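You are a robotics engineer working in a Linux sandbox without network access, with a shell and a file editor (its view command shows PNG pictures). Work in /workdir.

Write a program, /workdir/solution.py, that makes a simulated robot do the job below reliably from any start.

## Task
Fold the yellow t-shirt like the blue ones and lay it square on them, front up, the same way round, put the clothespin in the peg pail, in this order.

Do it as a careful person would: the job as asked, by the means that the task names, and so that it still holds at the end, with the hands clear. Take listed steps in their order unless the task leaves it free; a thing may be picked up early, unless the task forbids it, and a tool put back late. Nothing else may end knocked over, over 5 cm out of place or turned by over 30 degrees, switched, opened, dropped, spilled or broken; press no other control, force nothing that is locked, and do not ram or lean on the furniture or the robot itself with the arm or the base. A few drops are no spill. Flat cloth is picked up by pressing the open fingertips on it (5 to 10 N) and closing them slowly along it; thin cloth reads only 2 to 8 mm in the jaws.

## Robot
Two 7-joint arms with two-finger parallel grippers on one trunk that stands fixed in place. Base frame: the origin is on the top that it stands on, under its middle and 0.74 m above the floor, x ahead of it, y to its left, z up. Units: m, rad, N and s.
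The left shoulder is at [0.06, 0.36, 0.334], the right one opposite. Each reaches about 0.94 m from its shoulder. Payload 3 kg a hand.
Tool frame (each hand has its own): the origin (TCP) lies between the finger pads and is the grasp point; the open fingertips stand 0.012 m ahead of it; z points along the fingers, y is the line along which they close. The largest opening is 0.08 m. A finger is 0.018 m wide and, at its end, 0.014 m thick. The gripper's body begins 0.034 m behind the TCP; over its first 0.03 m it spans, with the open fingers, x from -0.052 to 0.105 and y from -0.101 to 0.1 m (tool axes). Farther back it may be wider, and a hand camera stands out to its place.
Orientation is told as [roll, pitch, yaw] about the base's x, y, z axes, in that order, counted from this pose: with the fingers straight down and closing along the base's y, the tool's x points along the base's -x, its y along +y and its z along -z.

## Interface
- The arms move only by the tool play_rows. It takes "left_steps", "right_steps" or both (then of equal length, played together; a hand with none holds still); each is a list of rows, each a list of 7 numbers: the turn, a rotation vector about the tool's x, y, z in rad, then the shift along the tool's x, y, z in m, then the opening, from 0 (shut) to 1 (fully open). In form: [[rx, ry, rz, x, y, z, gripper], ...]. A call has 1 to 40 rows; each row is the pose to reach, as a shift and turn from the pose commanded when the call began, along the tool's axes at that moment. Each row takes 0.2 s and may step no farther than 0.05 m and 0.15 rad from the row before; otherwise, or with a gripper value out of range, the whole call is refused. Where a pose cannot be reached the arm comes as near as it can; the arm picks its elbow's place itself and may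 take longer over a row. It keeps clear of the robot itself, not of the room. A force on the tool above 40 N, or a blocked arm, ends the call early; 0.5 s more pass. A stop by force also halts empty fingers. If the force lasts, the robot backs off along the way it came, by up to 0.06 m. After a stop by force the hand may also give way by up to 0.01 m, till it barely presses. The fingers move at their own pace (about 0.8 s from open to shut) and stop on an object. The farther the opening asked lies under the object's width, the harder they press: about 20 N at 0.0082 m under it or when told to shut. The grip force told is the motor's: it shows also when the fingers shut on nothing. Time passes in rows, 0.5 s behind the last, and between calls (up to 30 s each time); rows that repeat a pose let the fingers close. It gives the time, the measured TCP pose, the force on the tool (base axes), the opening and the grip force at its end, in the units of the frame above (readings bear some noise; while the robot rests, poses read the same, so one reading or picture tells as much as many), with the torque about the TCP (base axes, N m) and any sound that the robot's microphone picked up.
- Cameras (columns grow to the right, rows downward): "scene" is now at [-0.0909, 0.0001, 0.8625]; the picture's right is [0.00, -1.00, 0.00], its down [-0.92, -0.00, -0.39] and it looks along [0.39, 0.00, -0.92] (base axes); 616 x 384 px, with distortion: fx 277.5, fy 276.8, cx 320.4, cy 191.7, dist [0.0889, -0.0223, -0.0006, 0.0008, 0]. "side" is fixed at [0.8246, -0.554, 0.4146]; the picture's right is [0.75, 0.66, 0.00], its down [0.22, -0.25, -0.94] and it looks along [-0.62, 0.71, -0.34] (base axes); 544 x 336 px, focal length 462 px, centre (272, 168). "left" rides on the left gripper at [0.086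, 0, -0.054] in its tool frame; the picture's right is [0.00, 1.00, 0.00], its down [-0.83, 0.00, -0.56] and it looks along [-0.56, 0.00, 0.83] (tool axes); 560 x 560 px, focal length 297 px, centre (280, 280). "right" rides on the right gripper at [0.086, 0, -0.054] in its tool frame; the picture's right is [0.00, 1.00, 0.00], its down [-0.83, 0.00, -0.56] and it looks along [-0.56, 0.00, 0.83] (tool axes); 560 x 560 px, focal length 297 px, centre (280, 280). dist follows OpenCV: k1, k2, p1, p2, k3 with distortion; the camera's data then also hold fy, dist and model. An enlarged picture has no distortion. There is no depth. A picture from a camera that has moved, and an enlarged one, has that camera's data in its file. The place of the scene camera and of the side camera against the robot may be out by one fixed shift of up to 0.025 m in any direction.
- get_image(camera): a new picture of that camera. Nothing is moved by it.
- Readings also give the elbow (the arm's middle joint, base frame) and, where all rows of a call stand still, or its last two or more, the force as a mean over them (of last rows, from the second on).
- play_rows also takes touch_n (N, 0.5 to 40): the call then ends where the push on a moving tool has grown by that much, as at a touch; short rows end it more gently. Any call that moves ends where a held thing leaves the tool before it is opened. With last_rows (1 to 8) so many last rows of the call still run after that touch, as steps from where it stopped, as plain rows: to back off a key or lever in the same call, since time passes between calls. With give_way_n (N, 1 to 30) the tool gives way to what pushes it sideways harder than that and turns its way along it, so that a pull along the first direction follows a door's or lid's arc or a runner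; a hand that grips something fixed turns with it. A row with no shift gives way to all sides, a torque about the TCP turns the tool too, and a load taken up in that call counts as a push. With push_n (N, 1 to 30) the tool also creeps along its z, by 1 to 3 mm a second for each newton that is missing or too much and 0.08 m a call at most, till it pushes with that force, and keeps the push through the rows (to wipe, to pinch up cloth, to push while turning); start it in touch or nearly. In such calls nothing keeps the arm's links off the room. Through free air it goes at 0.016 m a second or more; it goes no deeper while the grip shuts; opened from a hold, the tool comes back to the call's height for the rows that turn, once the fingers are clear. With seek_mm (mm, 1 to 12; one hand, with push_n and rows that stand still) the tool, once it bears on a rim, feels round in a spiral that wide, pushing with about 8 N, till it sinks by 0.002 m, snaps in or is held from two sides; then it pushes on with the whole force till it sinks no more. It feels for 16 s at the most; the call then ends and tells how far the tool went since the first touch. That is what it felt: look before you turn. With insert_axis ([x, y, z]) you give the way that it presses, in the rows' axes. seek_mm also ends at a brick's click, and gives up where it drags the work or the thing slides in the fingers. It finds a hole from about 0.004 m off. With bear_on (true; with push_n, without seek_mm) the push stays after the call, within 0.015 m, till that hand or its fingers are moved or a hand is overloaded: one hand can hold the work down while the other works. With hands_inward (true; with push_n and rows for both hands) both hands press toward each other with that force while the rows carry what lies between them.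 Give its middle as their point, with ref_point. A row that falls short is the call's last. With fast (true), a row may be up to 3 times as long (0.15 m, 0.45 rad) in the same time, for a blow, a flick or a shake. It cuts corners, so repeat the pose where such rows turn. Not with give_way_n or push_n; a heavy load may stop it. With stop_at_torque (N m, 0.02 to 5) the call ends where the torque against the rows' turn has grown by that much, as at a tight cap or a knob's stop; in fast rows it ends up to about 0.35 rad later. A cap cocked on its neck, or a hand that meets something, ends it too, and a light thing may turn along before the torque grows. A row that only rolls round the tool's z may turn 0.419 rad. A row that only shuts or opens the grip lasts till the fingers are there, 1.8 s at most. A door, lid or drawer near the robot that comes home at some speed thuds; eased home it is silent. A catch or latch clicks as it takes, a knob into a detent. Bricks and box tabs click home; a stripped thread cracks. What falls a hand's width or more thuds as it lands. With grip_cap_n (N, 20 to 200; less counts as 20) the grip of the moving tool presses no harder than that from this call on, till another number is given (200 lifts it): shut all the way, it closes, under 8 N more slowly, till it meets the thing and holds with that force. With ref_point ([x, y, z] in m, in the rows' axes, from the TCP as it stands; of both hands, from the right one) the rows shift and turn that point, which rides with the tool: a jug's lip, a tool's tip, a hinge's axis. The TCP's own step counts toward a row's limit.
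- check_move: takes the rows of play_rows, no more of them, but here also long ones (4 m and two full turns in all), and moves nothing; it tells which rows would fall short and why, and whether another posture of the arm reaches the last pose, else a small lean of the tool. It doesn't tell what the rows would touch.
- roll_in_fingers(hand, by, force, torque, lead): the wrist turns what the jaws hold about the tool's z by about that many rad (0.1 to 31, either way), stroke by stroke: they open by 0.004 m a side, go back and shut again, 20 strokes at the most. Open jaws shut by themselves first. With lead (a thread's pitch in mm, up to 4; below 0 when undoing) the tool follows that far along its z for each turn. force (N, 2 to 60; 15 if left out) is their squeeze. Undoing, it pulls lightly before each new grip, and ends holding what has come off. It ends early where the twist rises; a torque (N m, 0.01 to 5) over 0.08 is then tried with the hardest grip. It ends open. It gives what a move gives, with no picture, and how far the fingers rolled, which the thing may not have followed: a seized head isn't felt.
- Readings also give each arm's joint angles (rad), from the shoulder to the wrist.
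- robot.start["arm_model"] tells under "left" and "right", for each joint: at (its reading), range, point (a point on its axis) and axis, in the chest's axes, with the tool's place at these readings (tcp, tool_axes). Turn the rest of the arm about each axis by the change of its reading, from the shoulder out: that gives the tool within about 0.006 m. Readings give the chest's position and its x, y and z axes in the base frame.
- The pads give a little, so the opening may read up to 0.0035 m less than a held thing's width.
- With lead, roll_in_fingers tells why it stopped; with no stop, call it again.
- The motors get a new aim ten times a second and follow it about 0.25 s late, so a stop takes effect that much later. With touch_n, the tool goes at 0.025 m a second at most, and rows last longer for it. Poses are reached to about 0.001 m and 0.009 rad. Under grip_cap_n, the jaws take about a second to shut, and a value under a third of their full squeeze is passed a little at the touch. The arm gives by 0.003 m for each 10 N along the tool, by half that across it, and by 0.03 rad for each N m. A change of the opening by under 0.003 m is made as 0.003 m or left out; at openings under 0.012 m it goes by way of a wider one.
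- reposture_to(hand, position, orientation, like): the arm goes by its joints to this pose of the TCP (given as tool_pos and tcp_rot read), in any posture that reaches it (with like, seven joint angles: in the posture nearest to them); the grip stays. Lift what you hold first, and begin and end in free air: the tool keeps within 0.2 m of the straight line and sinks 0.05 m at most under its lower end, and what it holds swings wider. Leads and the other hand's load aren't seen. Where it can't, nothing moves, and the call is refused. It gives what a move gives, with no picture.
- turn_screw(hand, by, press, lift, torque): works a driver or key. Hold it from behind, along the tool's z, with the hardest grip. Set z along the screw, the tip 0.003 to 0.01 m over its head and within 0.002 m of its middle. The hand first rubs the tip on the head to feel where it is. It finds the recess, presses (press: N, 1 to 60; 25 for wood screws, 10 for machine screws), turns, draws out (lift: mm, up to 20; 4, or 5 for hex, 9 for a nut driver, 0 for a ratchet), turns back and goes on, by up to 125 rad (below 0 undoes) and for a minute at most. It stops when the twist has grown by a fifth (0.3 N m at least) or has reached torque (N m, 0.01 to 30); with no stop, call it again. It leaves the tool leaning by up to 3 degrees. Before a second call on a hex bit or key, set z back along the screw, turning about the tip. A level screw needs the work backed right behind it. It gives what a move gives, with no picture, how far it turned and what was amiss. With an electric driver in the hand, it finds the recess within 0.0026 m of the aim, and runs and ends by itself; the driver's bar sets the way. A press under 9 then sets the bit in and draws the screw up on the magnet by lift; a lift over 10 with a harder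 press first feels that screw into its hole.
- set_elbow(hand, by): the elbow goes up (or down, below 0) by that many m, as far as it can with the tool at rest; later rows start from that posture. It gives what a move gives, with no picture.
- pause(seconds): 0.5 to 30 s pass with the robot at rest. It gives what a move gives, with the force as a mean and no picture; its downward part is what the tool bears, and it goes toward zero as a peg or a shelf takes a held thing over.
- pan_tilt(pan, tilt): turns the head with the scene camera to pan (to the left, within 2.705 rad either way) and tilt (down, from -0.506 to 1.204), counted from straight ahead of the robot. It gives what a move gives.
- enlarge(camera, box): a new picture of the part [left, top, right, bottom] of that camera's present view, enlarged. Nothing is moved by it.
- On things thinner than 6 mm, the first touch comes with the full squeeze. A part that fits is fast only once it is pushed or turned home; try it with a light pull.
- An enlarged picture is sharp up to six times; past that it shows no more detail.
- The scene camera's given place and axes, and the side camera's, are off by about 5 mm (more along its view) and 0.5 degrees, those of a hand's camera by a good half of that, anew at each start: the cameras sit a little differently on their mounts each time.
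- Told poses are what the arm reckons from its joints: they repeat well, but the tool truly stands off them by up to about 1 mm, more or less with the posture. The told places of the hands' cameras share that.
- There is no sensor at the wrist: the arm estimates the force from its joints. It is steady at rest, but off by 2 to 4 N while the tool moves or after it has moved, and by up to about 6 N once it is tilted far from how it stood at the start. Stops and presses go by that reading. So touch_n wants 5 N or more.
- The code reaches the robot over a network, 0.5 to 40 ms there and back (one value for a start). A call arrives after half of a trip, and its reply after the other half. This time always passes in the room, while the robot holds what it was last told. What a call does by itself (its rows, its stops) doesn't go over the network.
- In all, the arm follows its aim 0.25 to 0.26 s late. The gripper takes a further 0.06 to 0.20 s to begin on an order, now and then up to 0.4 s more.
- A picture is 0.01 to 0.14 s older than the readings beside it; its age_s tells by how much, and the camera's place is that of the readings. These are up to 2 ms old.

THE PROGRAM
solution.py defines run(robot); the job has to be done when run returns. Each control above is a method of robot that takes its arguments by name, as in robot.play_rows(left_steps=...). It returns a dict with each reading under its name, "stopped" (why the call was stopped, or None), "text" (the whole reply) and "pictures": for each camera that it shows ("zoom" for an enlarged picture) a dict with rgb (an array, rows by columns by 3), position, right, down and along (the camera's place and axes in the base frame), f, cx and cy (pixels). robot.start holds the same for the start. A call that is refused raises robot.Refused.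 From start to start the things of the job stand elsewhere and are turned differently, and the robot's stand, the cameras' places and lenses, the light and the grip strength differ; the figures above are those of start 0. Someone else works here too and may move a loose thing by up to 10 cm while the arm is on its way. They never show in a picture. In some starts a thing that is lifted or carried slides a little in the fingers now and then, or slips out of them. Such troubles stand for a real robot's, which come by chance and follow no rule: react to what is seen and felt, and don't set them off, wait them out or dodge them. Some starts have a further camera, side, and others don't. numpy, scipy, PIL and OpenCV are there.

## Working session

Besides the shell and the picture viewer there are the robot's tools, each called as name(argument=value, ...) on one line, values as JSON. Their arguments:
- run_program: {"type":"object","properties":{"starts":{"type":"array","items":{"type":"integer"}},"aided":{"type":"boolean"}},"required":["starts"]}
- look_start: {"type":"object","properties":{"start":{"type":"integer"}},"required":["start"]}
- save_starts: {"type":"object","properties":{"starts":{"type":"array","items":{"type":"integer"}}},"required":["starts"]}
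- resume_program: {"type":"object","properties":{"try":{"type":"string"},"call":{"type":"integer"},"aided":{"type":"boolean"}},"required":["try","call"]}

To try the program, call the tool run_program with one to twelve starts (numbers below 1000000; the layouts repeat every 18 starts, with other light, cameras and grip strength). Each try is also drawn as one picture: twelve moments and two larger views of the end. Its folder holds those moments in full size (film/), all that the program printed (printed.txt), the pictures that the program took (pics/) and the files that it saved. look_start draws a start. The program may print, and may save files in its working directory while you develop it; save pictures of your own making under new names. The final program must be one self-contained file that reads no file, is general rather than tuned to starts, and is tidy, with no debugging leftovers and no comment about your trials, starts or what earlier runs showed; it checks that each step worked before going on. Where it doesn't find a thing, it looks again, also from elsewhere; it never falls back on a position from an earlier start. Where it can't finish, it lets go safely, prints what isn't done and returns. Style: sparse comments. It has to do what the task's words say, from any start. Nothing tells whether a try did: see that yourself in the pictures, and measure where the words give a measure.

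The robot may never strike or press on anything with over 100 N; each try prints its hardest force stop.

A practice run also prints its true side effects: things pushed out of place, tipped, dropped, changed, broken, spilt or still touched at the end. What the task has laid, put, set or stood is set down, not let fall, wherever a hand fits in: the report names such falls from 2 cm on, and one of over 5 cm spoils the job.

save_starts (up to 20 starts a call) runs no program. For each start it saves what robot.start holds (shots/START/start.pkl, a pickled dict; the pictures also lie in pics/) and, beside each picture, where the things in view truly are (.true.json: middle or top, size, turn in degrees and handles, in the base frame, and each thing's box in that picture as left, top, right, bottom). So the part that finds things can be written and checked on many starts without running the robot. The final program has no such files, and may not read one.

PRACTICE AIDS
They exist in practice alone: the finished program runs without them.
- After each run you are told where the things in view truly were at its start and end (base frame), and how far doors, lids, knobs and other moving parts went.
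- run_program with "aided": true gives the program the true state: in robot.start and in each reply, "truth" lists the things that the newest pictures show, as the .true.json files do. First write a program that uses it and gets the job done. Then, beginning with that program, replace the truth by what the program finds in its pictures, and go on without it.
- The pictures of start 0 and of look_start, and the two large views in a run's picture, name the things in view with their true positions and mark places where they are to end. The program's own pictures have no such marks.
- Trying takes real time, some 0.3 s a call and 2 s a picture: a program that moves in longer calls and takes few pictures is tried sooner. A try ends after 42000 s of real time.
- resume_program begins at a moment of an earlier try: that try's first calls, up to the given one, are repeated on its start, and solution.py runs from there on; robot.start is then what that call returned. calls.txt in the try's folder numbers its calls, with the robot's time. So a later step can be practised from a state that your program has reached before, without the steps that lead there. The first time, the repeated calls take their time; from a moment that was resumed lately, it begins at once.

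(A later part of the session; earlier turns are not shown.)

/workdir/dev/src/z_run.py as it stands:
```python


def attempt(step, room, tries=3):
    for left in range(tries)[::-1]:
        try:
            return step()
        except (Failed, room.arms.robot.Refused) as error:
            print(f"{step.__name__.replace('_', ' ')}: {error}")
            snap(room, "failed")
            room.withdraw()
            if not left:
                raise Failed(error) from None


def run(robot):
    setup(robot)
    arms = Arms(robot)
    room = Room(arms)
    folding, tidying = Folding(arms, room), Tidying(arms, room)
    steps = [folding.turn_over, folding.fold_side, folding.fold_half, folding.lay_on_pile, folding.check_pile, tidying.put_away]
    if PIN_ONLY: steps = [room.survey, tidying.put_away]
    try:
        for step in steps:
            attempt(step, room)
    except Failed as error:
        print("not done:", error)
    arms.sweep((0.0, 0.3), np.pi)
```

```bash
cd /workdir/dev; wc -l src/*.py; cat mk.sh; cat src/a_base.py src/b_see.py
```

```text
   54 src/a_base.py
  247 src/b_see.py
   63 src/c_plan.py
  181 src/d_arms.py
   91 src/d_room.py
  213 src/e_fold.py
  187 src/f_pin.py
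   58 src/y_debug.py
   27 src/z_run.py
 1121 total
#!/bin/bash
cd /workdir/dev; cat src/[a-x]_*.py src/y_debug.py ${1:-src/z_run.py} > ../solution.py
"""Folds the yellow t-shirt, lays it on the blue pile, then puts the clothespin in the peg pail."""
import itertools

import cv2
import numpy as np
from scipy import ndimage
from scipy.spatial.transform import Rotation

HANDS = ("left", "right")
SHOULDER = {"left": np.array([0.06, 0.36, 0.334]), "right": np.array([0.06, -0.36, 0.334])}
UP = np.array([0.0, 0.0, 1.0])
JAWS = 0.08
TABLE_DEPTH = 0.755
PILE_TOP = 0.042
PAIL_TOP, PAIL_RADIUS = 0.085, 0.06
PIN_LENGTH = 0.072
HALF = 0.091  # from the shirt's middle to each side fold

CELL = 0.002
GRID = np.stack(np.meshgrid(np.arange(-0.2, 1.0, CELL), np.arange(-0.8, 0.9, CELL), indexing="ij"), -1)


class Failed(Exception):
    """A step that didn't work; another try may."""


def unit(angle):
    return np.array([np.cos(angle), np.sin(angle)])


def heading(vector):
    return np.arctan2(vector[1], vector[0])


def wrap(angle, middle=0.0):
    return (angle - middle + np.pi) % (2 * np.pi) - np.pi + middle


class Frame:
    """A place on the table: u runs along the angle, w to the left of it."""

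    def __init__(self, origin, angle):
        self.origin, self.angle = np.array(origin[:2], float), angle
        self.axes = np.array([unit(angle), unit(angle + np.pi / 2)])

    def at(self, u, w, z=0.0):
        return np.append(self.origin + np.array([u, w]) @ self.axes, z)

    def local(self, points):
        return (np.asarray(points)[..., :2] - self.origin) @ self.axes.T

    def moved(self, u, w, turn=0.0):
        return Frame(self.at(u, w), self.angle + turn)


# Seeing

def project(camera, points):
    offset = points - np.asarray(camera["position"])
    depth = offset @ camera["along"]
    x, y = (offset @ camera[axis] / np.maximum(depth, 1e-3) for axis in ("right", "down"))
    r2 = x * x + y * y
    valid = (depth > 0.02) & (r2 < 3)
    if camera.get("dist") is not None:
        k1, k2, p1, p2, k3 = camera["dist"]
        k = 1 + r2 * (k1 + r2 * (k2 + r2 * k3))
        x, y = x * k + 2 * p1 * x * y + p2 * (r2 + 2 * x * x), y * k + p1 * (r2 + 2 * y * y) + 2 * p2 * x * y
    pixels = np.stack([camera["cx"] + camera["f"] * x, camera["cy"] + camera.get("fy", camera["f"]) * y], -1)
    return np.where(valid[..., None], pixels - 0.5, -9.0).astype(np.float32)


class View:
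    """A picture laid out on the grid as if all of it lay at height z, sorted by colour."""

    def __init__(self, camera, z):
        self.camera = camera
        pixels = project(camera, np.dstack([GRID, np.full(GRID.shape[:2], z)]))
        picture = cv2.GaussianBlur(camera["rgb"].astype(np.float32), (0, 0), 0.9)
        rows, columns = picture.shape[:2]
        self.seen = (pixels.min(-1) > 1) & (pixels[..., 0] < columns - 2) & (pixels[..., 1] < rows - 2)
        red, self.light, blue = cv2.split(np.log(cv2.remap(picture, pixels, None, cv2.INTER_LINEAR) + 3))
        green, warm = self.light - (red + blue) / 2, red - blue
        # The table's own colour takes the colour cast out.
        plain = self.seen & (np.abs(green - 0.16) < 0.09) & (np.abs(warm) < 0.3)
        if plain.sum() > 500:
            green, warm = green - np.median(green[plain]) + 0.14, warm - np.median(warm[plain])
        self.yellow = self.seen & (warm > 0.75) & (green > 0.18) & (red > self.light)
        self.red = self.seen & (warm > 0.6) & (green < -0.12)
        self.cloth = self.seen & (warm > 0.5)
        self.blue = self.seen & (warm < -0.25) & (green > -0.06)
        self.table = self.seen & (np.abs(warm) < 0.25) & (green > 0.06) & (green < 0.4)
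        self.wood = self.seen & (warm > 0.27) & (green > -0.1) & (green < 0.16)
        self.pale = self.seen & (np.abs(warm - 0.1) < 0.35) & (green < 0.085)


def blob(mask, weight=None):
    """The connected part of the mask that holds the most weight, with its holes filled."""
    labels, count = ndimage.label(ndimage.binary_opening(mask))
    if not count:
        return np.zeros_like(mask)
    totals = np.bincount(labels.ravel(), (mask if weight is None else weight).ravel())
    return ndimage.binary_fill_holes(labels == 1 + np.argmax(totals[1:]))


def fuse(views, colour):
    """Where the views on average put a colour; cells that a view can't judge don't count."""
    votes, known = np.zeros((2, *GRID.shape[:2]), np.float32)
    for view in views:
        judged = getattr(view, colour) | view.blue | view.table
        votes += cv2.GaussianBlur(getattr(view, colour).astype(np.float32), (0, 0), 2.5)
        known += cv2.GaussianBlur(judged.astype(np.float32), (0, 0), 2.5)
    anywhere = np.any([getattr(view, colour) for view in views], 0)
    return anywhere & (votes > 0.5 * known)


def cloth_in(views):
    return blob(fuse(views, "cloth"), np.any([view.yellow for view in views], 0))


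def area(mask):
    return mask.sum() * CELL ** 2


def inset(mask, distance):
    return ndimage.distance_transform_edt(mask) * CELL > distance


def clearance(mask):
    return (ndimage.distance_transform_edt(~mask) - ndimage.distance_transform_edt(mask)) * CELL


def distance_from(point):
    return np.linalg.norm(GRID - point[:2], axis=-1)


def has_moved(mask, views, colour):
    """Whether the views show the colour well outside the mask, or the table well inside it."""
    outside, stray = clearance(mask), 0.0
    for view in views:
        wrong = getattr(view, colour) & (outside > 0.014) & (outside < 0.1) | view.table & (outside < -0.014)
        stray += area(ndimage.binary_opening(wrong & (distance_from(view.camera["position"]) < 0.28)))
    note("moved?", stray=stray * 1e4)
    return stray > 0.001


def border(points, axis, sign, low, high):
    """The outermost points to one side, one for each slice from low to high along the other axis."""
    found = []
    for start in np.arange(low, high, 2 * CELL):
        part = points[np.abs(points[:, 1 - axis] - start - CELL) < CELL]
        if len(part):
            found.append(part[np.argmax(sign * part[:, axis])])
    if len(found) < 2:
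        raise Failed("the cloth's edge is not where it should be")
    return np.array(found)


def edge(points, axis, sign, low, high):
    return np.median(border(points, axis, sign, low, high)[:, axis])


def slope(line, axis):
    """A robust slope of a border along the given axis against the other one."""
    half = len(line) // 2
    step = line[half:2 * half] - line[:half]
    return np.median(step[:, axis] / step[:, 1 - axis])


class Shirt:
    """The flat shirt. Its frame lies at the back of the neck, with u toward the hem."""

    def __init__(self, mask):
        points = GRID[mask]
        if area(mask) < 0.08:
            raise Failed("the yellow shirt is not in view")
        middle, sample = points.mean(0), points[::23]

        def symmetry(angle):
            frame = Frame(middle, angle)
            return lookup(mask, frame.origin + frame.local(sample) * [1, -1] @ frame.axes).mean()

        frame = Frame(middle, max(np.radians(np.arange(0, 180, 1.0)), key=symmetry))
        local = frame.local(points)
        if local[np.abs(local[:, 1]) > 0.85 * np.abs(local[:, 1]).max(), 0].mean() > 0:
            frame = frame.moved(0, 0, np.pi)
        for _ in range(2):
            local = frame.local(points)
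            hem = edge(local, 0, 1, -0.1, 0.1)
            sides = [border(local, 1, sign, hem - 0.22, hem - 0.02) for sign in (1, -1)]
            turn = (slope(sides[0], 1) + slope(sides[1], 1) - 2 * slope(border(local, 0, 1, -0.13, 0.13), 0)) / 4
            left, right = (np.median(side[:, 1]) for side in sides)
            frame = frame.moved(edge(local, 0, -1, -0.02, 0.02), (left + right) / 2, turn)
        self.frame, self.points = frame, frame.local(points)
        self.length = edge(self.points, 0, 1, -0.1, 0.1)
        self.half = (left - right) / 2
        self.span = np.abs(self.points[:, 1]).max()


def lookup(image, points):
    index = np.round((points[..., :2] - GRID[0, 0]) / CELL).astype(int)
    return image[np.clip(index[..., 0], 0, image.shape[0] - 1), np.clip(index[..., 1], 0, image.shape[1] - 1)]


class Box:
    """A folded garment: the frame lies in its middle, with u from the collar toward the fold."""

    def __init__(self, mask, angle):
        points = GRID[mask]
        frame = Frame(points.mean(0), angle)
        for _ in range(3):
            local = frame.local(points)
            sides = [border(local, 1, sign, -0.08, 0.08) for sign in (1, -1)]
            far = border(local, 0, 1, -0.065, 0.065)
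            left, right = (np.median(side[:, 1]) for side in sides)
            near = np.percentile(border(local, 0, -1, -0.08, 0.08)[:, 0], 25)
            turn = (slope(sides[0], 1) + slope(sides[1], 1) - slope(far, 0)) / 3
            self.length, self.width = np.median(far[:, 0]) - near, left - right
            frame = frame.moved(near + self.length / 2, (left + right) / 2, turn)
        self.frame, self.mask, self.points = frame, mask, frame.local(points)


def find_pile(views):
    mask = fuse(views, "blue")
    mask = blob(mask, inset(mask, 0.04))
    if not 0.025 < area(mask) < 0.08:
        raise Failed("the blue pile is not in view")
    _, (a, b), degrees = cv2.minAreaRect(GRID[mask].astype(np.float32))
    box = Box(mask, np.radians(degrees if a > b else degrees + 90))
    # The collar's seams make its end the less even one.
    local, lines = box.frame.local(GRID), np.zeros(2)
    for view in views:
        relief = np.abs(ndimage.gaussian_laplace(view.light, 2.0))
        zones = [inset(view.blue, 0.014) & (np.abs(local[..., 1]) < 0.06) & (np.abs(local[..., 0] - end * 0.07) < 0.03)
                 for end in (-1, 1)]
        if min(zone.sum() for zone in zones) > 300:
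            lines += [relief[zone].mean() for zone in zones]
    note("pile", lines=lines * 100)
    return Box(mask, box.frame.angle + (np.pi if lines[1] > lines[0] else 0))


def find_table(mask, about):
    """A frame on the table's front edge, which is the longest straight border ahead; u points away from the wall."""
    rim, bins = GRID[mask & ~inset(mask, 1.5 * CELL)], np.arange(0.25, 1.0, 0.006)
    angles = about + np.radians(np.arange(-45, 45, 0.5))
    counts = np.array([np.histogram(rim @ unit(angle), bins)[0] for angle in angles])
    turn, index = np.unravel_index(np.argmax(counts), counts.shape)
    return Frame((bins[index] + 0.003) * unit(angles[turn]), angles[turn])


def disc_mean(mask, inner, outer):
    span = np.arange(-int(outer / CELL), int(outer / CELL) + 1) * CELL
    radius = np.hypot(*np.meshgrid(span, span))
    kernel = ((radius >= inner) & (radius <= outer)).astype(np.float32)
    return cv2.filter2D(mask.astype(np.float32), -1, kernel / kernel.sum())


def from_robot():
    """Each cell's distance from the feet of the arms and of the camera mast."""
    return np.min([distance_from(SHOULDER[hand]) - 0.085 for hand in HANDS] + [distance_from(np.zeros(2)) - 0.075], 0)


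def find_pail(cameras):
    """A pale round thing with table around it, at a place where no picture shows anything else."""
    around, elsewise = np.zeros((2, *GRID.shape[:2]), np.float32)
    for view in (View(camera, 0.6 * PAIL_TOP) for camera in cameras):
        known = view.table | view.cloth | view.blue
        inside = disc_mean(view.pale, 0, 0.05)
        around = np.maximum(around, (inside > 0.8) * disc_mean(known, 0.07, 0.095) * inside)
        elsewise = np.maximum(elsewise, disc_mean(known & ~view.pale, 0, 0.025))
    score = around * (elsewise < 0.5) * (from_robot() > 0.04)
    best = np.unravel_index(np.argmax(score), score.shape)
    return GRID[best] if score[best] > 0.62 else None



def find_rim(camera, near):
    """The pail's middle in a picture from close above it."""
    view = View(camera, PAIL_TOP)
    known = view.table | view.yellow | view.blue
    inside = disc_mean(view.pale, PAIL_RADIUS - 0.012, PAIL_RADIUS - 0.002) - 2 * disc_mean(view.table, 0, PAIL_RADIUS - 0.002)
    around = disc_mean(known, PAIL_RADIUS + 0.002, PAIL_RADIUS + 0.012)
    score = np.where((distance_from(near) < 0.14) & (inside > 0.4) & (around > 0.35), inside + around, 0)
    best = np.unravel_index(np.argmax(score), score.shape)
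    note("rim", at=GRID[best], inside=inside[best], around=around[best])
    return GRID[best] if score[best] > 1 else None


def find_pin(camera, allowed):
    """A wooden thing of the clothespin's size with table around it, as a frame along it."""
    view = View(camera, 0.007)
    labels, count = ndimage.label(ndimage.binary_closing(view.wood | view.cloth, iterations=2))
    sizes, found = np.bincount(labels.ravel(), minlength=count + 1) * CELL ** 2, []
    for label in np.flatnonzero((sizes > 0.0004) & (sizes < 0.002)):
        mask = labels == label
        middle, sides, degrees = cv2.minAreaRect(GRID[mask].astype(np.float32))
        ring = ndimage.binary_dilation(mask, iterations=7) & ~ndimage.binary_dilation(mask, iterations=3)
        misfit = abs(max(sides) - PIN_LENGTH) / 0.016 + max(0.0, min(sides) - 0.016) / 0.014
        note("pin?", at=np.array(middle), sides=np.array(sides), ring=view.table[ring].mean(), allowed=allowed[mask].mean())
        if misfit < 1 and view.table[ring].mean() > 0.6 and allowed[mask].all():
            found.append((misfit, Frame(middle, np.radians(degrees if sides[0] > sides[1] else degrees + 90))))
    return min(found, key=lambda one: one[0])[1] if found else None
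```

```bash
cd /workdir/dev; cat src/c_plan.py src/d_arms.py src/d_room.py
```

```text
# Choosing where to fold

def arm_gap(hand, own, other):
    """How far, seen from above, the other hand stays from this arm."""
    foot = SHOULDER[hand][:2]
    along = own - foot
    share = np.clip(np.sum((other - foot) * along, -1) / np.sum(along * along, -1), 0, 1)
    return np.linalg.norm(foot + share[..., None] * along - other, axis=-1)


def pair_margins(left, right, tall=None, nearest=0.28, farthest=0.8):
    """The room left, in metres, with the hands at these places; tall is given where they are down at the table."""
    apart = np.linalg.norm(left - right, axis=-1, keepdims=True)
    axis = (left - right) / apart
    across = axis[..., ::-1] * [-1, 1]
    lean = 0.055 * (apart < 0.2) * axis
    margins = []
    for hand, own, other, out in (("left", left, right, 1), ("right", right, left, -1)):
        radius = np.linalg.norm(own + out * lean - SHOULDER[hand][:2], axis=-1)
        margins += [radius - nearest, farthest - radius, arm_gap(hand, own + out * lean, other - out * lean) - 0.19]
        if tall is not None:
            margins += [lookup(tall, own + part) - 0.03 for part in (0.075 * across, -0.075 * across, 0.08 * out * axis)]
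    return margins


def choose_place(shirt, free, tall, low):
    """Where the turned-over shirt is to lie so that both hands can make every fold.

    Gives its frame, the side that is lifted, and the order in which shoulder and hem go to the left and right hand.
    """
    room, spots = clearance(~free), GRID[::5, ::5][free[::5, ::5]]
    end, best = shirt.length, (np.inf,)
    outline = [(u, w) for u in np.linspace(0, end, 5) for w in (-HALF, shirt.half)]
    outline += [(0, 0), (end / 2, 0), (end, 0), (0.09, shirt.span), (0.18, shirt.span - 0.05), (0.04, shirt.span - 0.06)]
    for order in (1, -1):
        for side in (1, -1):
            first = [shirt.frame.at(u, side * HALF)[:2] for u in (0.025, end - 0.02)][::order]
            opening = min(pair_margins(*first, tall, nearest=0.2))
            for angle in -order * np.radians(np.arange(60, 171, 5)):
                axes = Frame((0, 0), angle).axes * [[1], [side]]

                def at(u, w):
                    return spots + np.array([u, w]) @ axes

                def ends(near, far):
                    return [at(*near), at(*far)][::order]

                margins = [np.full(len(spots), opening)] + [lookup(room, at(u, w)) for u, w in outline]
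                margins += pair_margins(*ends((0.025, shirt.span + 0.01), (end - 0.02, shirt.half + 0.035)), nearest=0.25)
                margins += pair_margins(*ends((0.025, -HALF - 0.01), (end - 0.02, -HALF - 0.01)), tall)
                margins += pair_margins(*ends((0.1, shirt.span - 0.03), (end - 0.02, shirt.half - 0.02)), tall)
                margins += pair_margins(at(0.85 * end, -side * (HALF - 0.02)), at(0.85 * end, side * (HALF - 0.02)), nearest=0.3)
                for u in (0.02, end):
                    margins += pair_margins(at(u, -side * (HALF - 0.02)), at(u, side * (HALF - 0.02)), tall, farthest=0.765)
                    margins += [lookup(low, at(u, w * (HALF + 0.065))) - 0.02 for w in (1, -1)]
                risk = np.exp(-np.clip(margins, -0.2, 0.2) / 0.012).sum(0)
                index = np.argmin(risk)
                if risk[index] < best[0]:
                    best = (risk[index], Frame(spots[index], angle), side, order, np.array(margins)[:, index])
    note("plan", risk=best[0], at=best[1].origin, angle=np.degrees(best[1].angle), side=best[2], order=best[3], least=best[4].min(), which=np.argsort(best[4])[:4])
    return best[1:4]



# Moving. A pose is [x, y, z, roll, pitch, yaw, opening]; a pitch above 0 leans the wrist away from the hand's camera.

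def axes_of(pose):
    return Rotation.from_euler("xyz", pose[..., 3:6]).as_matrix() * [-1.0, 1.0, -1.0]


def from_foot(hand, point):
    return point[:2] - SHOULDER[hand][:2]


def pose_at(hand, point, yaw, pitch=0.0, opening=0.0, roll=0.0):
    """The yaw is counted so that the way to it stays within the last joint's range."""
    middle = heading(from_foot(hand, point)) + (-0.8 if hand == "left" else 0.8)
    return np.array([*point, roll, pitch, wrap(yaw, middle), opening])


def overreach(hand, pose):
    """How far the wrist joint lies beyond the arm's reach, or (below 0) too close to the shoulder."""
    along = axes_of(pose)[..., 2]
    offset = pose[..., :3] - 0.207 * along - SHOULDER[hand]
    length = np.hypot(np.sum(offset * along, -1), np.linalg.norm(np.cross(offset, along), axis=-1) - 0.088)
    return length - np.clip(length, 0.236, 0.705)


def leaned(hand, pose, pitches=(-0.3, 0.6), rolls=(0.0, 0.0)):
    """The pose, leaned as little as the arm's reach demands."""
    tries = np.tile(pose, (1 + 11 * 31, 1))
    tries[1:, 3:5] = list(itertools.product(np.linspace(*rolls, 11), np.linspace(*pitches, 31)))
    return tries[np.argmin(50 * np.abs(overreach(hand, tries)) + np.sum((tries - pose) ** 2, 1))]


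def pair(left, right, axis=None, pitch=(0.0, 0.0), opening=0.0):
    """Poses for both hands that close across the axis from the right to the left one, cameras outward."""
    axis = heading(left - right) if axis is None else axis
    return np.array([pose_at("left", left, axis + np.pi, pitch[0], opening),
                     pose_at("right", right, axis, pitch[1], opening)])


def shifted(poses, by, opening=None):
    poses = np.array(poses)
    poses[..., :3] += by
    if opening is not None:
        poses[..., 6] = opening
    return poses


def within_reach(poses, near=0.31, hands=HANDS):
    """The poses shifted alike until none is close to its arm's foot, folded up or at full stretch."""
    for _ in range(8):
        for index, hand in enumerate(hands):
            offset, beyond = from_foot(hand, poses[index]), overreach(hand, poses[index])
            push = -beyond if beyond > 0 else max(near - np.linalg.norm(offset), -beyond)
            poses = shifted(poses, np.append(push * unit(heading(offset)), 0))
    return poses


def swing(start, goal):
    """The way between two pairs of poses on which the hands circle each other and keep off the arms' feet."""
    lines = [poses[0, :2] - poses[1, :2] for poses in (start, goal)]
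    angles, lengths = [wrap(heading(line), np.pi / 2) for line in lines], np.linalg.norm(lines, axis=1)
    radii = [[np.linalg.norm(from_foot(hand, pose)) for hand, pose in zip(HANDS, poses)] for poses in (start, goal)]
    count, way = 2 + int(max(abs(angles[1] - angles[0]) / 0.25, np.abs(goal - start)[:, :2].max() / 0.08)), []
    for share in np.linspace(0, 1, count + 1)[1:-1]:
        poses = start + share * (goal - start)
        arm = np.interp(share, (0, 1), lengths) / 2 * unit(np.interp(share, (0, 1), angles))
        poses[:, :2] = poses[:, :2].mean(0) + [arm, -arm]
        near = np.interp(share, (0, 0.3, 0.7, 1), (min(*radii[0], 0.33), 0.33, 0.33, min(*radii[1], 0.33)))
        way.append(within_reach(poses, near))
    return way + [goal]


class Arms:
    """A way is a list of points to go through, each of them a pose for every hand named."""

    def __init__(self, robot):
        self.robot, self.state = robot, robot.start
        self.opening = {hand: min(JAWS, self.state[hand + "_opening"]) for hand in HANDS}

    def pose(self, hand):
        roll, pitch, yaw = self.state[hand + "_tcp_rot"]
        return pose_at(hand, np.array(self.state[hand + "_tool_pos"]), yaw, pitch, self.opening[hand], roll)

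    def poses(self, hands=HANDS):
        return np.array([self.pose(hand) for hand in hands])

    def holds(self, hand, thickness):
        return self.opening[hand] == 0 and self.state[hand + "_opening"] > thickness

    def picture(self, camera):
        return self.robot.get_image(camera=camera)["pictures"][camera]

    def views(self, z):
        return [View(self.picture(hand), z) for hand in HANDS]

    def filled(self, way, hands, step=0.045, turn=0.12):
        dense = [self.poses(hands)]
        for goal in np.reshape(way, (len(way), len(hands), 7)):
            start = dense[-1]
            change = goal - start
            count = max(np.linalg.norm(change[:, :3], axis=1).max() / step, np.abs(change[:, 3:6]).sum(1).max() / turn)
            for share in np.linspace(0, 1, int(np.ceil(max(count - 0.05, 1))) + 1)[1:]:
                dense.append(np.column_stack([(start + share * change)[:, :6], goal[:, 6]]))
        return np.array(dense[1:])

    def rows(self, dense, hands):
        steps = {}
        for hand, poses in zip(hands, dense.swapaxes(0, 1)):
            start = self.pose(hand)
            axes = axes_of(start)
            turns = Rotation.from_matrix(axes.T @ axes_of(poses)).as_rotvec()
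            grips = np.clip(poses[:, 6] / JAWS, 0, 1)
            steps[hand + "_steps"] = np.column_stack([turns, (poses[:, :3] - start[:3]) @ axes, grips]).tolist()
        return steps

    def reaches(self, way, hands=HANDS):
        dense = self.filled(way, hands, 0.08, 0.3)
        dense = dense[np.linspace(0, len(dense) - 1, min(len(dense), 40)).round().astype(int)]
        try:
            text = self.robot.check_move(**self.rows(dense, hands))["text"]
        except self.robot.Refused as refusal:
            note("check refused", text=refusal)
            return False
        note("check", text=text[:170])
        return "fall short" not in text

    def go(self, way, hands=HANDS, step=0.045, slack=0.05, **options):
        dense = self.filled(way, hands, step)
        while len(dense):
            part, dense = dense[:40], dense[40:]
            self.state = self.robot.play_rows(**self.rows(part, hands), **options)
            self.opening.update(zip(hands, part[-1, :, 6]))
            trace(self, hands, part)
            if self.state["stopped"]:
                raise Failed(f"a move was stopped: {self.state['stopped']}")
            if np.linalg.norm(self.poses(hands)[:, :3] - part[-1, :, :3], axis=1).max() > slack:
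                raise Failed("a hand didn't get where it should")
            if len(dense):
                dense = self.filled(dense, hands, step)

    def travel(self, goal, **options):
        self.go(swing(self.poses(), goal), **options)

    def sweep(self, bearings, turn=0.0, hands=HANDS):
        """Raises the open hands and brings them round their arms' feet; with a turn of pi their cameras look back."""
        start = shifted(self.poses(hands), 0, 0.036)
        start[:, 2] = np.maximum(start[:, 2], 0.38)
        way = [within_reach(start, 0, hands)]
        for share in np.linspace(0.2, 1, 5):
            way.append([])
            for hand, pose, bearing in zip(hands, way[0], bearings):
                goal = pose_at(hand, np.append(SHOULDER[hand][:2] + 0.48 * unit(bearing), 0.38), bearing + turn, opening=0.036)
                offset, between = from_foot(hand, pose), pose + share * (goal - pose)
                radius, angle = (now + share * (then - now) for now, then in ((np.linalg.norm(offset), 0.48), (heading(offset), bearing)))
                between[:2] = SHOULDER[hand][:2] + radius * unit(angle)
                way[-1].append(between)
        self.go(way, hands, slack=0.1)

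    def look(self, place, axis, z):
        """Both hands' views of a place, from either side of it."""
        frame = Frame(place, wrap(axis, np.pi / 2))
        self.travel(within_reach(pair(frame.at(0.16, 0, 0.35), frame.at(-0.16, 0, 0.35), opening=0.036)), slack=0.1)
        return self.views(z)

    def pinch(self, force):
        """Presses the open fingertips on the cloth and closes them; a tilted hand sinks to keep its lower finger down."""
        steps = {}
        for hand, pose in zip(HANDS, self.poses()):
            sink, opening = float(abs(pose[3]) * pose[6] / 4), float(pose[6] / JAWS)
            steps[hand + "_steps"] = [[0, 0, 0, 0, 0, sink * (1 - share), opening * share] for share in (1, 1, 1, 1, 0.7, 0.4, 0.1, 0)]
        self.state = self.robot.play_rows(**steps, push_n=force)
        self.opening = dict.fromkeys(HANDS, 0.0)
        trace(self, HANDS, None)

    def let_go(self, outward, stages):
        """Opens while drawing the fingers off over the cloth's edge, which smooths it; a stage is (outward, up, opening)."""
        poses = self.poses()
        way = [[leaned(hand, shifted(pose, np.append(ahead * outward, up), opening), pose[4] + [-0.1, 0.1], pose[3] + [-0.3, 0.3])
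                for hand, pose in zip(HANDS, poses)] for ahead, up, opening in stages]
        self.go(way + [within_reach(shifted(way[-1], 0.05 * UP), 0)], step=0.03)


# What stands where

# Points on the fingertips, and on the gripper's body, its camera and the wrist, in tool axes.
TIPS = np.array([(x, y, 0.012) for x in (-0.009, 0.009) for y in (-0.04, 0, 0.04)])
BODY = np.array([(x, y, z) for x in (-0.032, 0.032) for y in np.linspace(-0.1, 0.1, 11) for z in (-0.034, -0.1)]
                + [(x, y, -0.034) for x in (-0.052, 0.05, 0.07, 0.09, 0.105) for y in (-0.03, 0, 0.03)]
                + [(*0.06 * unit(angle), z) for angle in np.arange(8) * np.pi / 4 for z in (-0.15, -0.25)])


def lowest(pose, heights, shape):
    """The least height of the TCP at which the shape clears the map of heights."""
    offsets = shape @ axes_of(pose).T
    return np.max(lookup(heights, pose[:3] + offsets) - offsets[:, 2])


class Room:
    def __init__(self, arms):
        self.arms, self.scene_error = arms, np.zeros(3)
        self.table = self.pile = self.pail = self.open_spot = None

    def scene(self):
        camera = dict(self.arms.picture("scene"))
        camera["position"] = camera["position"] - self.scene_error
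        return camera

    def stations(self):
        """Moves the hands from one place to look from to the next."""
        for turn in (np.pi, 0):
            for bearings in ((0.0, 0.3), (0.7, 0.7), (-0.5, -0.4)):
                self.arms.sweep(bearings, turn)
                yield [self.scene()] + [self.arms.picture(hand) for hand in HANDS]

    def survey(self):
        """Gives the flat shirt, its mask and the free part of the table."""
        arms = self.arms
        arms.sweep((0.0, 0.3) if self.table is None else (0.4, 0.0))
        scene = self.scene()
        rough = Shirt(cloth_in([View(scene, 0.003)]))
        views = arms.look(rough.frame.at(0.2, 0), np.pi / 2, 0.003)
        mask = cloth_in(views)
        shirt = Shirt(mask)
        show("shirt", self, mask, views, shirt.frame)
        self.open_spot = shirt.frame.at(shirt.length / 2, 0)
        error = rough.frame.at(rough.length / 2, 0) - self.open_spot
        if np.linalg.norm(error) < 0.04:
            self.scene_error, scene["position"] = self.scene_error + error, scene["position"] - error
        plain = View(scene, 0)
        self.table = find_table(blob(ndimage.binary_closing(plain.table | mask, iterations=4), mask), shirt.frame.angle)
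        self.pile = find_pile([View(scene, PILE_TOP - 0.006)])
        self.pail = find_pail([scene] + [view.camera for view in views])
        note("room", table=self.table.origin, angle=np.degrees(self.table.angle), pail=self.pail, error=error)
        free = ndimage.binary_closing(np.any([view.table for view in views + [plain]], 0) | mask, iterations=2)
        return shirt, mask, free & blob(free, mask) & self.on_table(0) & (self.obstacles() > 0)

    def on_table(self, margin):
        ahead = self.table.local(GRID)[..., 0]
        return (ahead < margin) & (ahead > -TABLE_DEPTH - margin)

    def obstacles(self):
        """Each cell's distance from the robot's feet and the pail."""
        return from_robot() if self.pail is None else np.minimum(from_robot(), distance_from(self.pail) - PAIL_RADIUS - 0.01)

    def heights(self):
        """What a hand has to stay above: the wall behind the table, the pile with the shirt on it, and the pail."""
        heights = np.zeros(GRID.shape[:2])
        if self.table is not None:
            heights[self.table.local(GRID)[..., 0] < -TABLE_DEPTH - 0.025] = 0.3
        if self.pile is not None:
            heights[clearance(self.pile.mask) < 0.025] = PILE_TOP + 0.03
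        if self.pail is not None:
            heights[distance_from(self.pail) < PAIL_RADIUS + 0.012] = PAIL_TOP + 0.004
        return heights

    def withdraw(self):
        """Sets down whatever the hands hold, opens them and raises them."""
        arms = self.arms
        poses, holding = arms.poses(), [arms.holds(hand, 0.0012) for hand in HANDS]
        low = [lowest(pose, self.heights(), np.vstack([TIPS, BODY])) + 0.006 for pose in poses]
        poses[holding, 2] = np.minimum(poses[:, 2], low)[holding]
        opened = shifted(poses, 0, 0.034)
        raised = opened.copy()
        raised[:, 2] = np.maximum(raised[:, 2], 0.2)
        for goal, options in ((poses, {"touch_n": 10}), (opened, {}), (raised, {})):
            if goal is poses and not any(holding):
                continue
            try:
                arms.go([np.column_stack([arms.poses()[:, :6], goal[:, 6]]) if goal is opened else goal], slack=1, **options)
            except Failed as error:
                print("while letting go:", error)
```

```bash
cd /workdir/dev; cat src/e_fold.py
```

```text
# The shirt

STANCES = (0.07, 0.28), (0.074, 0.31), (0.078, 0.34), (0.082, 0.37)  # half the hands' distance, and their lean apart
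OPEN_SINGLE = (0, 0, 0.016), (0.012, 0.003, 0.032), (0.027, 0.02, 0.032)
OPEN_COLLAR = (0, 0, 0.02), (0.012, 0.003, 0.02), (0.035, 0.008, 0.02), (0.04, 0.03, 0.02)
OPEN_BUNDLE = (0, 0, 0.022), (0.016, 0.003, 0.045), (0.038, 0.02, 0.045)


def corner(mask, frame, direction, distance):
    """The point that lies farthest in the direction (u, w) and still the distance inside the cloth."""
    points = frame.local(GRID[inset(mask, distance)])
    reach = points @ direction
    return points[reach > reach.max() - 0.003 * np.linalg.norm(direction)].mean(0)


def side_by_side(frame, u, w, z, lean, tilt=0.0, opening=0.0):
    """Both hands closing along u and leaning apart; a tilt above 0 lowers the finger that is ahead."""
    u, z = np.broadcast_to(u, 2), np.broadcast_to(z, 2)
    poses = pair(frame.at(u[0], w[0], z[0]), frame.at(u[1], w[1], z[1]), frame.angle + np.pi / 2, (-lean, -lean), opening)
    poses[:, 3] = -tilt, tilt
    return poses


class Folding:
    def __init__(self, arms, room):
        self.arms, self.room, self.force = arms, room, 7

    def first_reached(self, plans):
        """The first plan whose way, its first item, both arms can follow; failing that, the last."""
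        for plan in plans:
            if self.arms.reaches(plan[0]):
                break
        return plan

    def approach(self, poses):
        self.arms.travel(within_reach(shifted(poses, 0.16 * UP), 0.3), slack=0.1)

    def take(self, poses, mask, z):
        """Comes down on the cloth, if it still lies as the mask has it, and pinches it with both hands."""
        arms = self.arms
        arms.go([within_reach(shifted(poses, height * UP), 0) for height in (0.09, 0.05)])
        if has_moved(mask, arms.views(z), "yellow"):
            raise Failed("the shirt was moved")
        arms.go([shifted(poses, height * UP) for height in (0.025, 0.008, 0)], slack=0.01)
        arms.pinch(self.force)
        snap(self, "pinched")
        if not all(arms.holds(hand, 0.0012) for hand in HANDS):
            self.force = 9
            raise Failed("a hand didn't get hold of the shirt")

    def ends(self, shoulder, hem, axis=None, pitch=(0.0, 0.0), opening=0.0):
        """Poses for the hand at the shoulder and the hand at the hem."""
        axis = None if axis is None else axis + (np.pi if self.order == 1 else 0)
        poses = pair(*[shoulder, hem][::self.order], axis, pitch[::self.order], opening)
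        return np.array([leaned(hand, pose) for hand, pose in zip(HANDS, poses)])

    def look_along(self, w, z):
        return self.arms.look(self.strip.at(self.length / 2, w), self.strip.angle + (np.pi if self.order == 1 else 0), z)

    def turn_over(self):
        """Lifts the shirt by one fold line, so that this side falls to its back, and lays it front down."""
        arms, room = self.arms, self.room
        shirt, mask, free = room.survey()
        strip, side, self.order = choose_place(shirt, free, room.obstacles(), clearance(room.pile.mask))
        self.strip, self.side, self.length = strip, side, shirt.length
        top = edge(shirt.points, 0, -1, side * HALF - 0.006, side * HALF + 0.006) + 0.02
        bottom = shirt.length - 0.02
        grasp = self.ends(shirt.frame.at(top, side * HALF, 0.019), shirt.frame.at(bottom, side * HALF, 0.019),
                          pitch=(0.15, 0.0), opening=0.036)
        grasp[:, 2] += 0.004 * np.abs(grasp[:, 4])
        self.approach(grasp)
        self.take(grasp, mask, 0.003)

        def over(near, far, z):
            slack = bottom - top - np.sqrt((bottom - top) ** 2 - (near - far) ** 2)
            return self.ends(strip.at(top, side * near, z), strip.at(bottom - slack, side * far, z), pitch=grasp[::self.order, 4])

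        held, inward = arms.poses(), np.append(-side * 0.02 * shirt.frame.axes[1], 0)
        lifted = [within_reach(shifted(held, inward + up * UP), near) for up, near in ((0.08, 0.25), (0.22, 0.3), (0.365, 0.31))]
        arms.go(lifted, step=0.04)
        arms.travel(over(shirt.span + 0.015, shirt.half + 0.04, 0.375), step=0.04)
        arms.go([over(shirt.span - 0.03, shirt.half + 0.04, 0.325), over(shirt.half + 0.025, shirt.half + 0.025, 0.28),
                 over(shirt.half - 0.025, shirt.half - 0.025, 0.24)], step=0.025)
        arms.go([over(0.02 - HALF, 0.02 - HALF, 0.045), over(-HALF - 0.005, -HALF - 0.005, 0.023)], step=0.03)
        arms.let_go(-side * strip.axes[1], OPEN_SINGLE)

    def fold_side(self):
        """Folds the other side and its sleeve over onto the back."""
        arms, side, length = self.arms, self.side, self.length
        views = self.look_along(side * 0.04, 0.003)
        mask, strip = cloth_in(views), self.strip
        show("turned", self, mask, views, strip)
        if not 0.095 < area(mask) < 0.14 or min(area(view.red & mask) for view in views) > 0.001:
            raise Failed("the shirt doesn't lie front down with one side folded in")
        for _ in range(2):
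            line = border(strip.local(GRID[mask]), 1, -side, 0.05, length - 0.03)
            strip = strip.moved(length / 2, np.median(line[:, 1]) + side * HALF, slope(line, 1)).moved(-length / 2, 0)
        self.strip = strip
        sleeve, hem = corner(mask, strip, np.array([0.15, side]), 0.02), corner(mask, strip, np.array([1, side]), 0.02)
        note("side", sleeve=sleeve, hem=hem, area=area(mask))
        grasp = self.ends(strip.at(*sleeve, 0.019), strip.at(*hem, 0.019), strip.angle, opening=0.034)
        self.approach(grasp)
        self.take(grasp, mask, 0.003)

        def at(point, turn):
            radius = side * point[1] - HALF
            reach = radius * np.cos(turn) + 0.012 * turn / np.pi
            return strip.at(point[0], side * (HALF + reach), 0.017 + 0.7 * radius * np.sin(turn) + 0.008 * turn / np.pi)

        turns = np.linspace(0, np.pi, 9)[1:]
        arms.go([self.ends(at(sleeve, turn), at(hem, turn), strip.angle, grasp[::self.order, 4]) for turn in turns], step=0.03)
        arms.let_go(-side * strip.axes[1], OPEN_SINGLE)

    def fold_half(self):
        """Folds the collar's half onto the hem's."""
        arms = self.arms
        views = self.look_along(0, 0.005)
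        mask, frame = cloth_in(views), self.strip.moved(self.length / 2, 0, np.pi)
        for _ in range(2):
            sides = [border(frame.local(GRID[mask]), 1, sign, -0.18, 0.18) for sign in (1, -1)]
            frame = frame.moved(0, np.mean([np.median(side[:, 1]) for side in sides]), np.mean([slope(side, 1) for side in sides]))
        show("strip", self, mask, views, frame)
        points = frame.local(GRID[mask])
        if not 0.75 < area(mask) / (2 * HALF * self.length) < 1.2:
            raise Failed("the shirt's sides aren't folded in")
        ends = points[:, 0].max(), points[:, 0].min()
        upper, lower = (np.mean([edge(points, 1, sign, low, low + 0.04) for sign in (1, -1)]) for low in (ends[0] - 0.07, ends[1] + 0.02))

        def plan(spread, lean):
            w = np.array([spread, -spread])
            start = np.array([edge(points, 0, 1, one - 0.01, one + 0.01) for one in upper + w]) - 0.024
            goal = np.array([edge(points, 0, -1, one - 0.01, one + 0.01) for one in lower + w]) + VAR["land"]
            note("half", upper=upper, lower=lower, start=start, goal=goal, area=area(mask))
            way = [side_by_side(frame, start, upper + w, 0.022, lean, 0.1, 0.032)]
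            for turn in np.linspace(0, np.pi, 11)[1:]:
                share = (1 - np.cos(turn)) / 2
                z = 0.018 + 0.3 * (start - goal).mean() * np.sin(turn) + 0.012 * share
                way.append(side_by_side(frame, start + share * (goal - start), upper + share * (lower - upper) + w, z, lean, 0.1 * (1 - share)))
            return way[:4] + [within_reach(poses, 0) for poses in way[4:-1]] + way[-1:],

        self.approach(plan(*STANCES[1])[0][0])
        way, = self.first_reached(plan(*stance) for stance in STANCES)
        self.take(way[0], mask, 0.005)
        arms.go(way[1:], step=0.035)
        snap(self, "half over")
        arms.let_go(-frame.axes[0], VAR["collar"])
        self.bundle = frame.moved(ends[1] + self.length / 4, 0)

    def laying(self, bundle, hang, spread, lean, skew, nearer):
        """The way from above the pile's far end to its collar end; a skew shortens the right hand's reach."""
        pile = self.room.pile.frame
        pile = Frame(pile.origin - nearer * unit(heading(from_foot("right", pile.origin))), pile.angle)
        w = np.array([spread, -spread])
        drop = hang * np.cos(skew) + (bundle.width / 2 + w) * np.sin(skew)
        way = []
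        for out, up in ((1, 1.25), (1, 1), (0.79, 0.87), (0.42, 0.55), (0.1, 0.22), (0, 0)):
            u, z = bundle.length / 2 - hang + out * drop * np.cos(skew), PILE_TOP + 0.014 + np.maximum(up * drop, VAR["height"])
            poses = side_by_side(pile, u, w - out * drop * np.sin(skew), z, lean, VAR["tilt"] * (1 - out))
            poses[:, 5] -= out * skew
            way.append([leaned(hand, pose, (-0.85, -lean), (-0.5, 0.5)) for hand, pose in zip(HANDS, poses)])
        return np.array(way)

    def lay_on_pile(self):
        """Lifts the folded shirt by all layers of its open end and lays it on the pile, the fold first."""
        arms, room = self.arms, self.room
        room.pile = find_pile(arms.look(room.pile.frame.origin, room.pile.frame.angle + np.pi / 2, PILE_TOP - 0.004))
        views = arms.look(self.bundle.origin, self.bundle.angle + np.pi / 2, 0.01)
        bundle = Box(cloth_in(views), self.bundle.angle)
        self.bundle = frame = bundle.frame
        show("bundle", self, bundle.mask, views, frame)
        note("bundle", length=bundle.length, width=bundle.width)
        if abs(bundle.length - room.pile.length) > 0.05 or abs(bundle.width - room.pile.width) > 0.04:
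            raise Failed("the folded shirt isn't of the blue ones' size")
        pleat = VAR["pleat"]

        def plan(spread, lean):
            w = np.array([spread, -spread])
            outer = np.array([edge(bundle.points, 0, -1, one - 0.008, one + 0.008) for one in w]).mean() - 0.003
            return [side_by_side(frame, outer + pleat / 2, w, 0.028, lean, -0.12, pleat)], spread, lean, outer

        self.approach(plan(*STANCES[1])[0][0])
        (grasp,), spread, lean, outer = self.first_reached(plan(*stance) for stance in STANCES)
        self.take(grasp, bundle.mask, 0.01)
        hang, w = bundle.length / 2 - outer - pleat, (spread, -spread)
        arms.go([within_reach(side_by_side(frame, outer + pleat + 0.025, w, 0.095, lean), 0)], step=0.03)
        local, bare = frame.local(GRID), np.any([view.table for view in arms.views(0.003)], 0)
        bared = [bare[(np.abs(local[..., 0] - outer - 0.035) < 0.02) & (np.abs(local[..., 1] - one) < 0.015)].mean() for one in w]
        note("peel", bared=np.array(bared), hang=hang)
        snap(self, "peel")
        arms.go([within_reach(side_by_side(frame, outer + pleat + share * hang, w, z, lean)) for share, z in ((0.65, 0.03 + hang), (0.8, 0.29))], step=0.035)
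        arms.travel(within_reach(self.laying(bundle, hang, spread, lean, 0, 0)[0]), step=0.04)
        snap(self, "above pile")
        views = arms.views(PILE_TOP - 0.004)
        if has_moved(room.pile.mask, views, "blue"):
            room.pile = find_pile(views)
        tries = sorted(itertools.product((0, 0.1, 0.2, 0.3), (0, 0.004, 0.008, 0.012)), key=lambda one: one[0] + 22 * one[1])
        ways = [self.laying(bundle, hang, spread, lean, *one) for one in tries]
        beyond = np.array([overreach("right", way[1:, 1]).max() for way in ways])
        note("lay", first=tries[np.flatnonzero(beyond < beyond.min() + 0.003)[0]], beyond=beyond.min())
        ways = [way for way, far in zip(ways, beyond) if far < beyond.min() + 0.003][:3]
        way = next((way for way in ways if arms.reaches([within_reach(way[0], 0), *way[1:]])), ways[0])
        arms.go([within_reach(way[0], 0), *way[1:]], step=0.025)
        snap(self, "on pile")
        arms.let_go(-room.pile.frame.axes[0], VAR["bundle"])

    def check_pile(self):
        pile = self.room.pile
        views = self.arms.look(pile.frame.origin, pile.frame.angle + np.pi / 2, PILE_TOP + 0.012)
        laid = Box(cloth_in(views), pile.frame.angle)
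        show("laid", self, laid.mask, views, pile.frame)
        note("laid", length=laid.length, width=laid.width, off=pile.frame.local(laid.frame.origin), turn=np.degrees(laid.frame.angle - pile.frame.angle), pile=np.array([pile.length, pile.width]))
```

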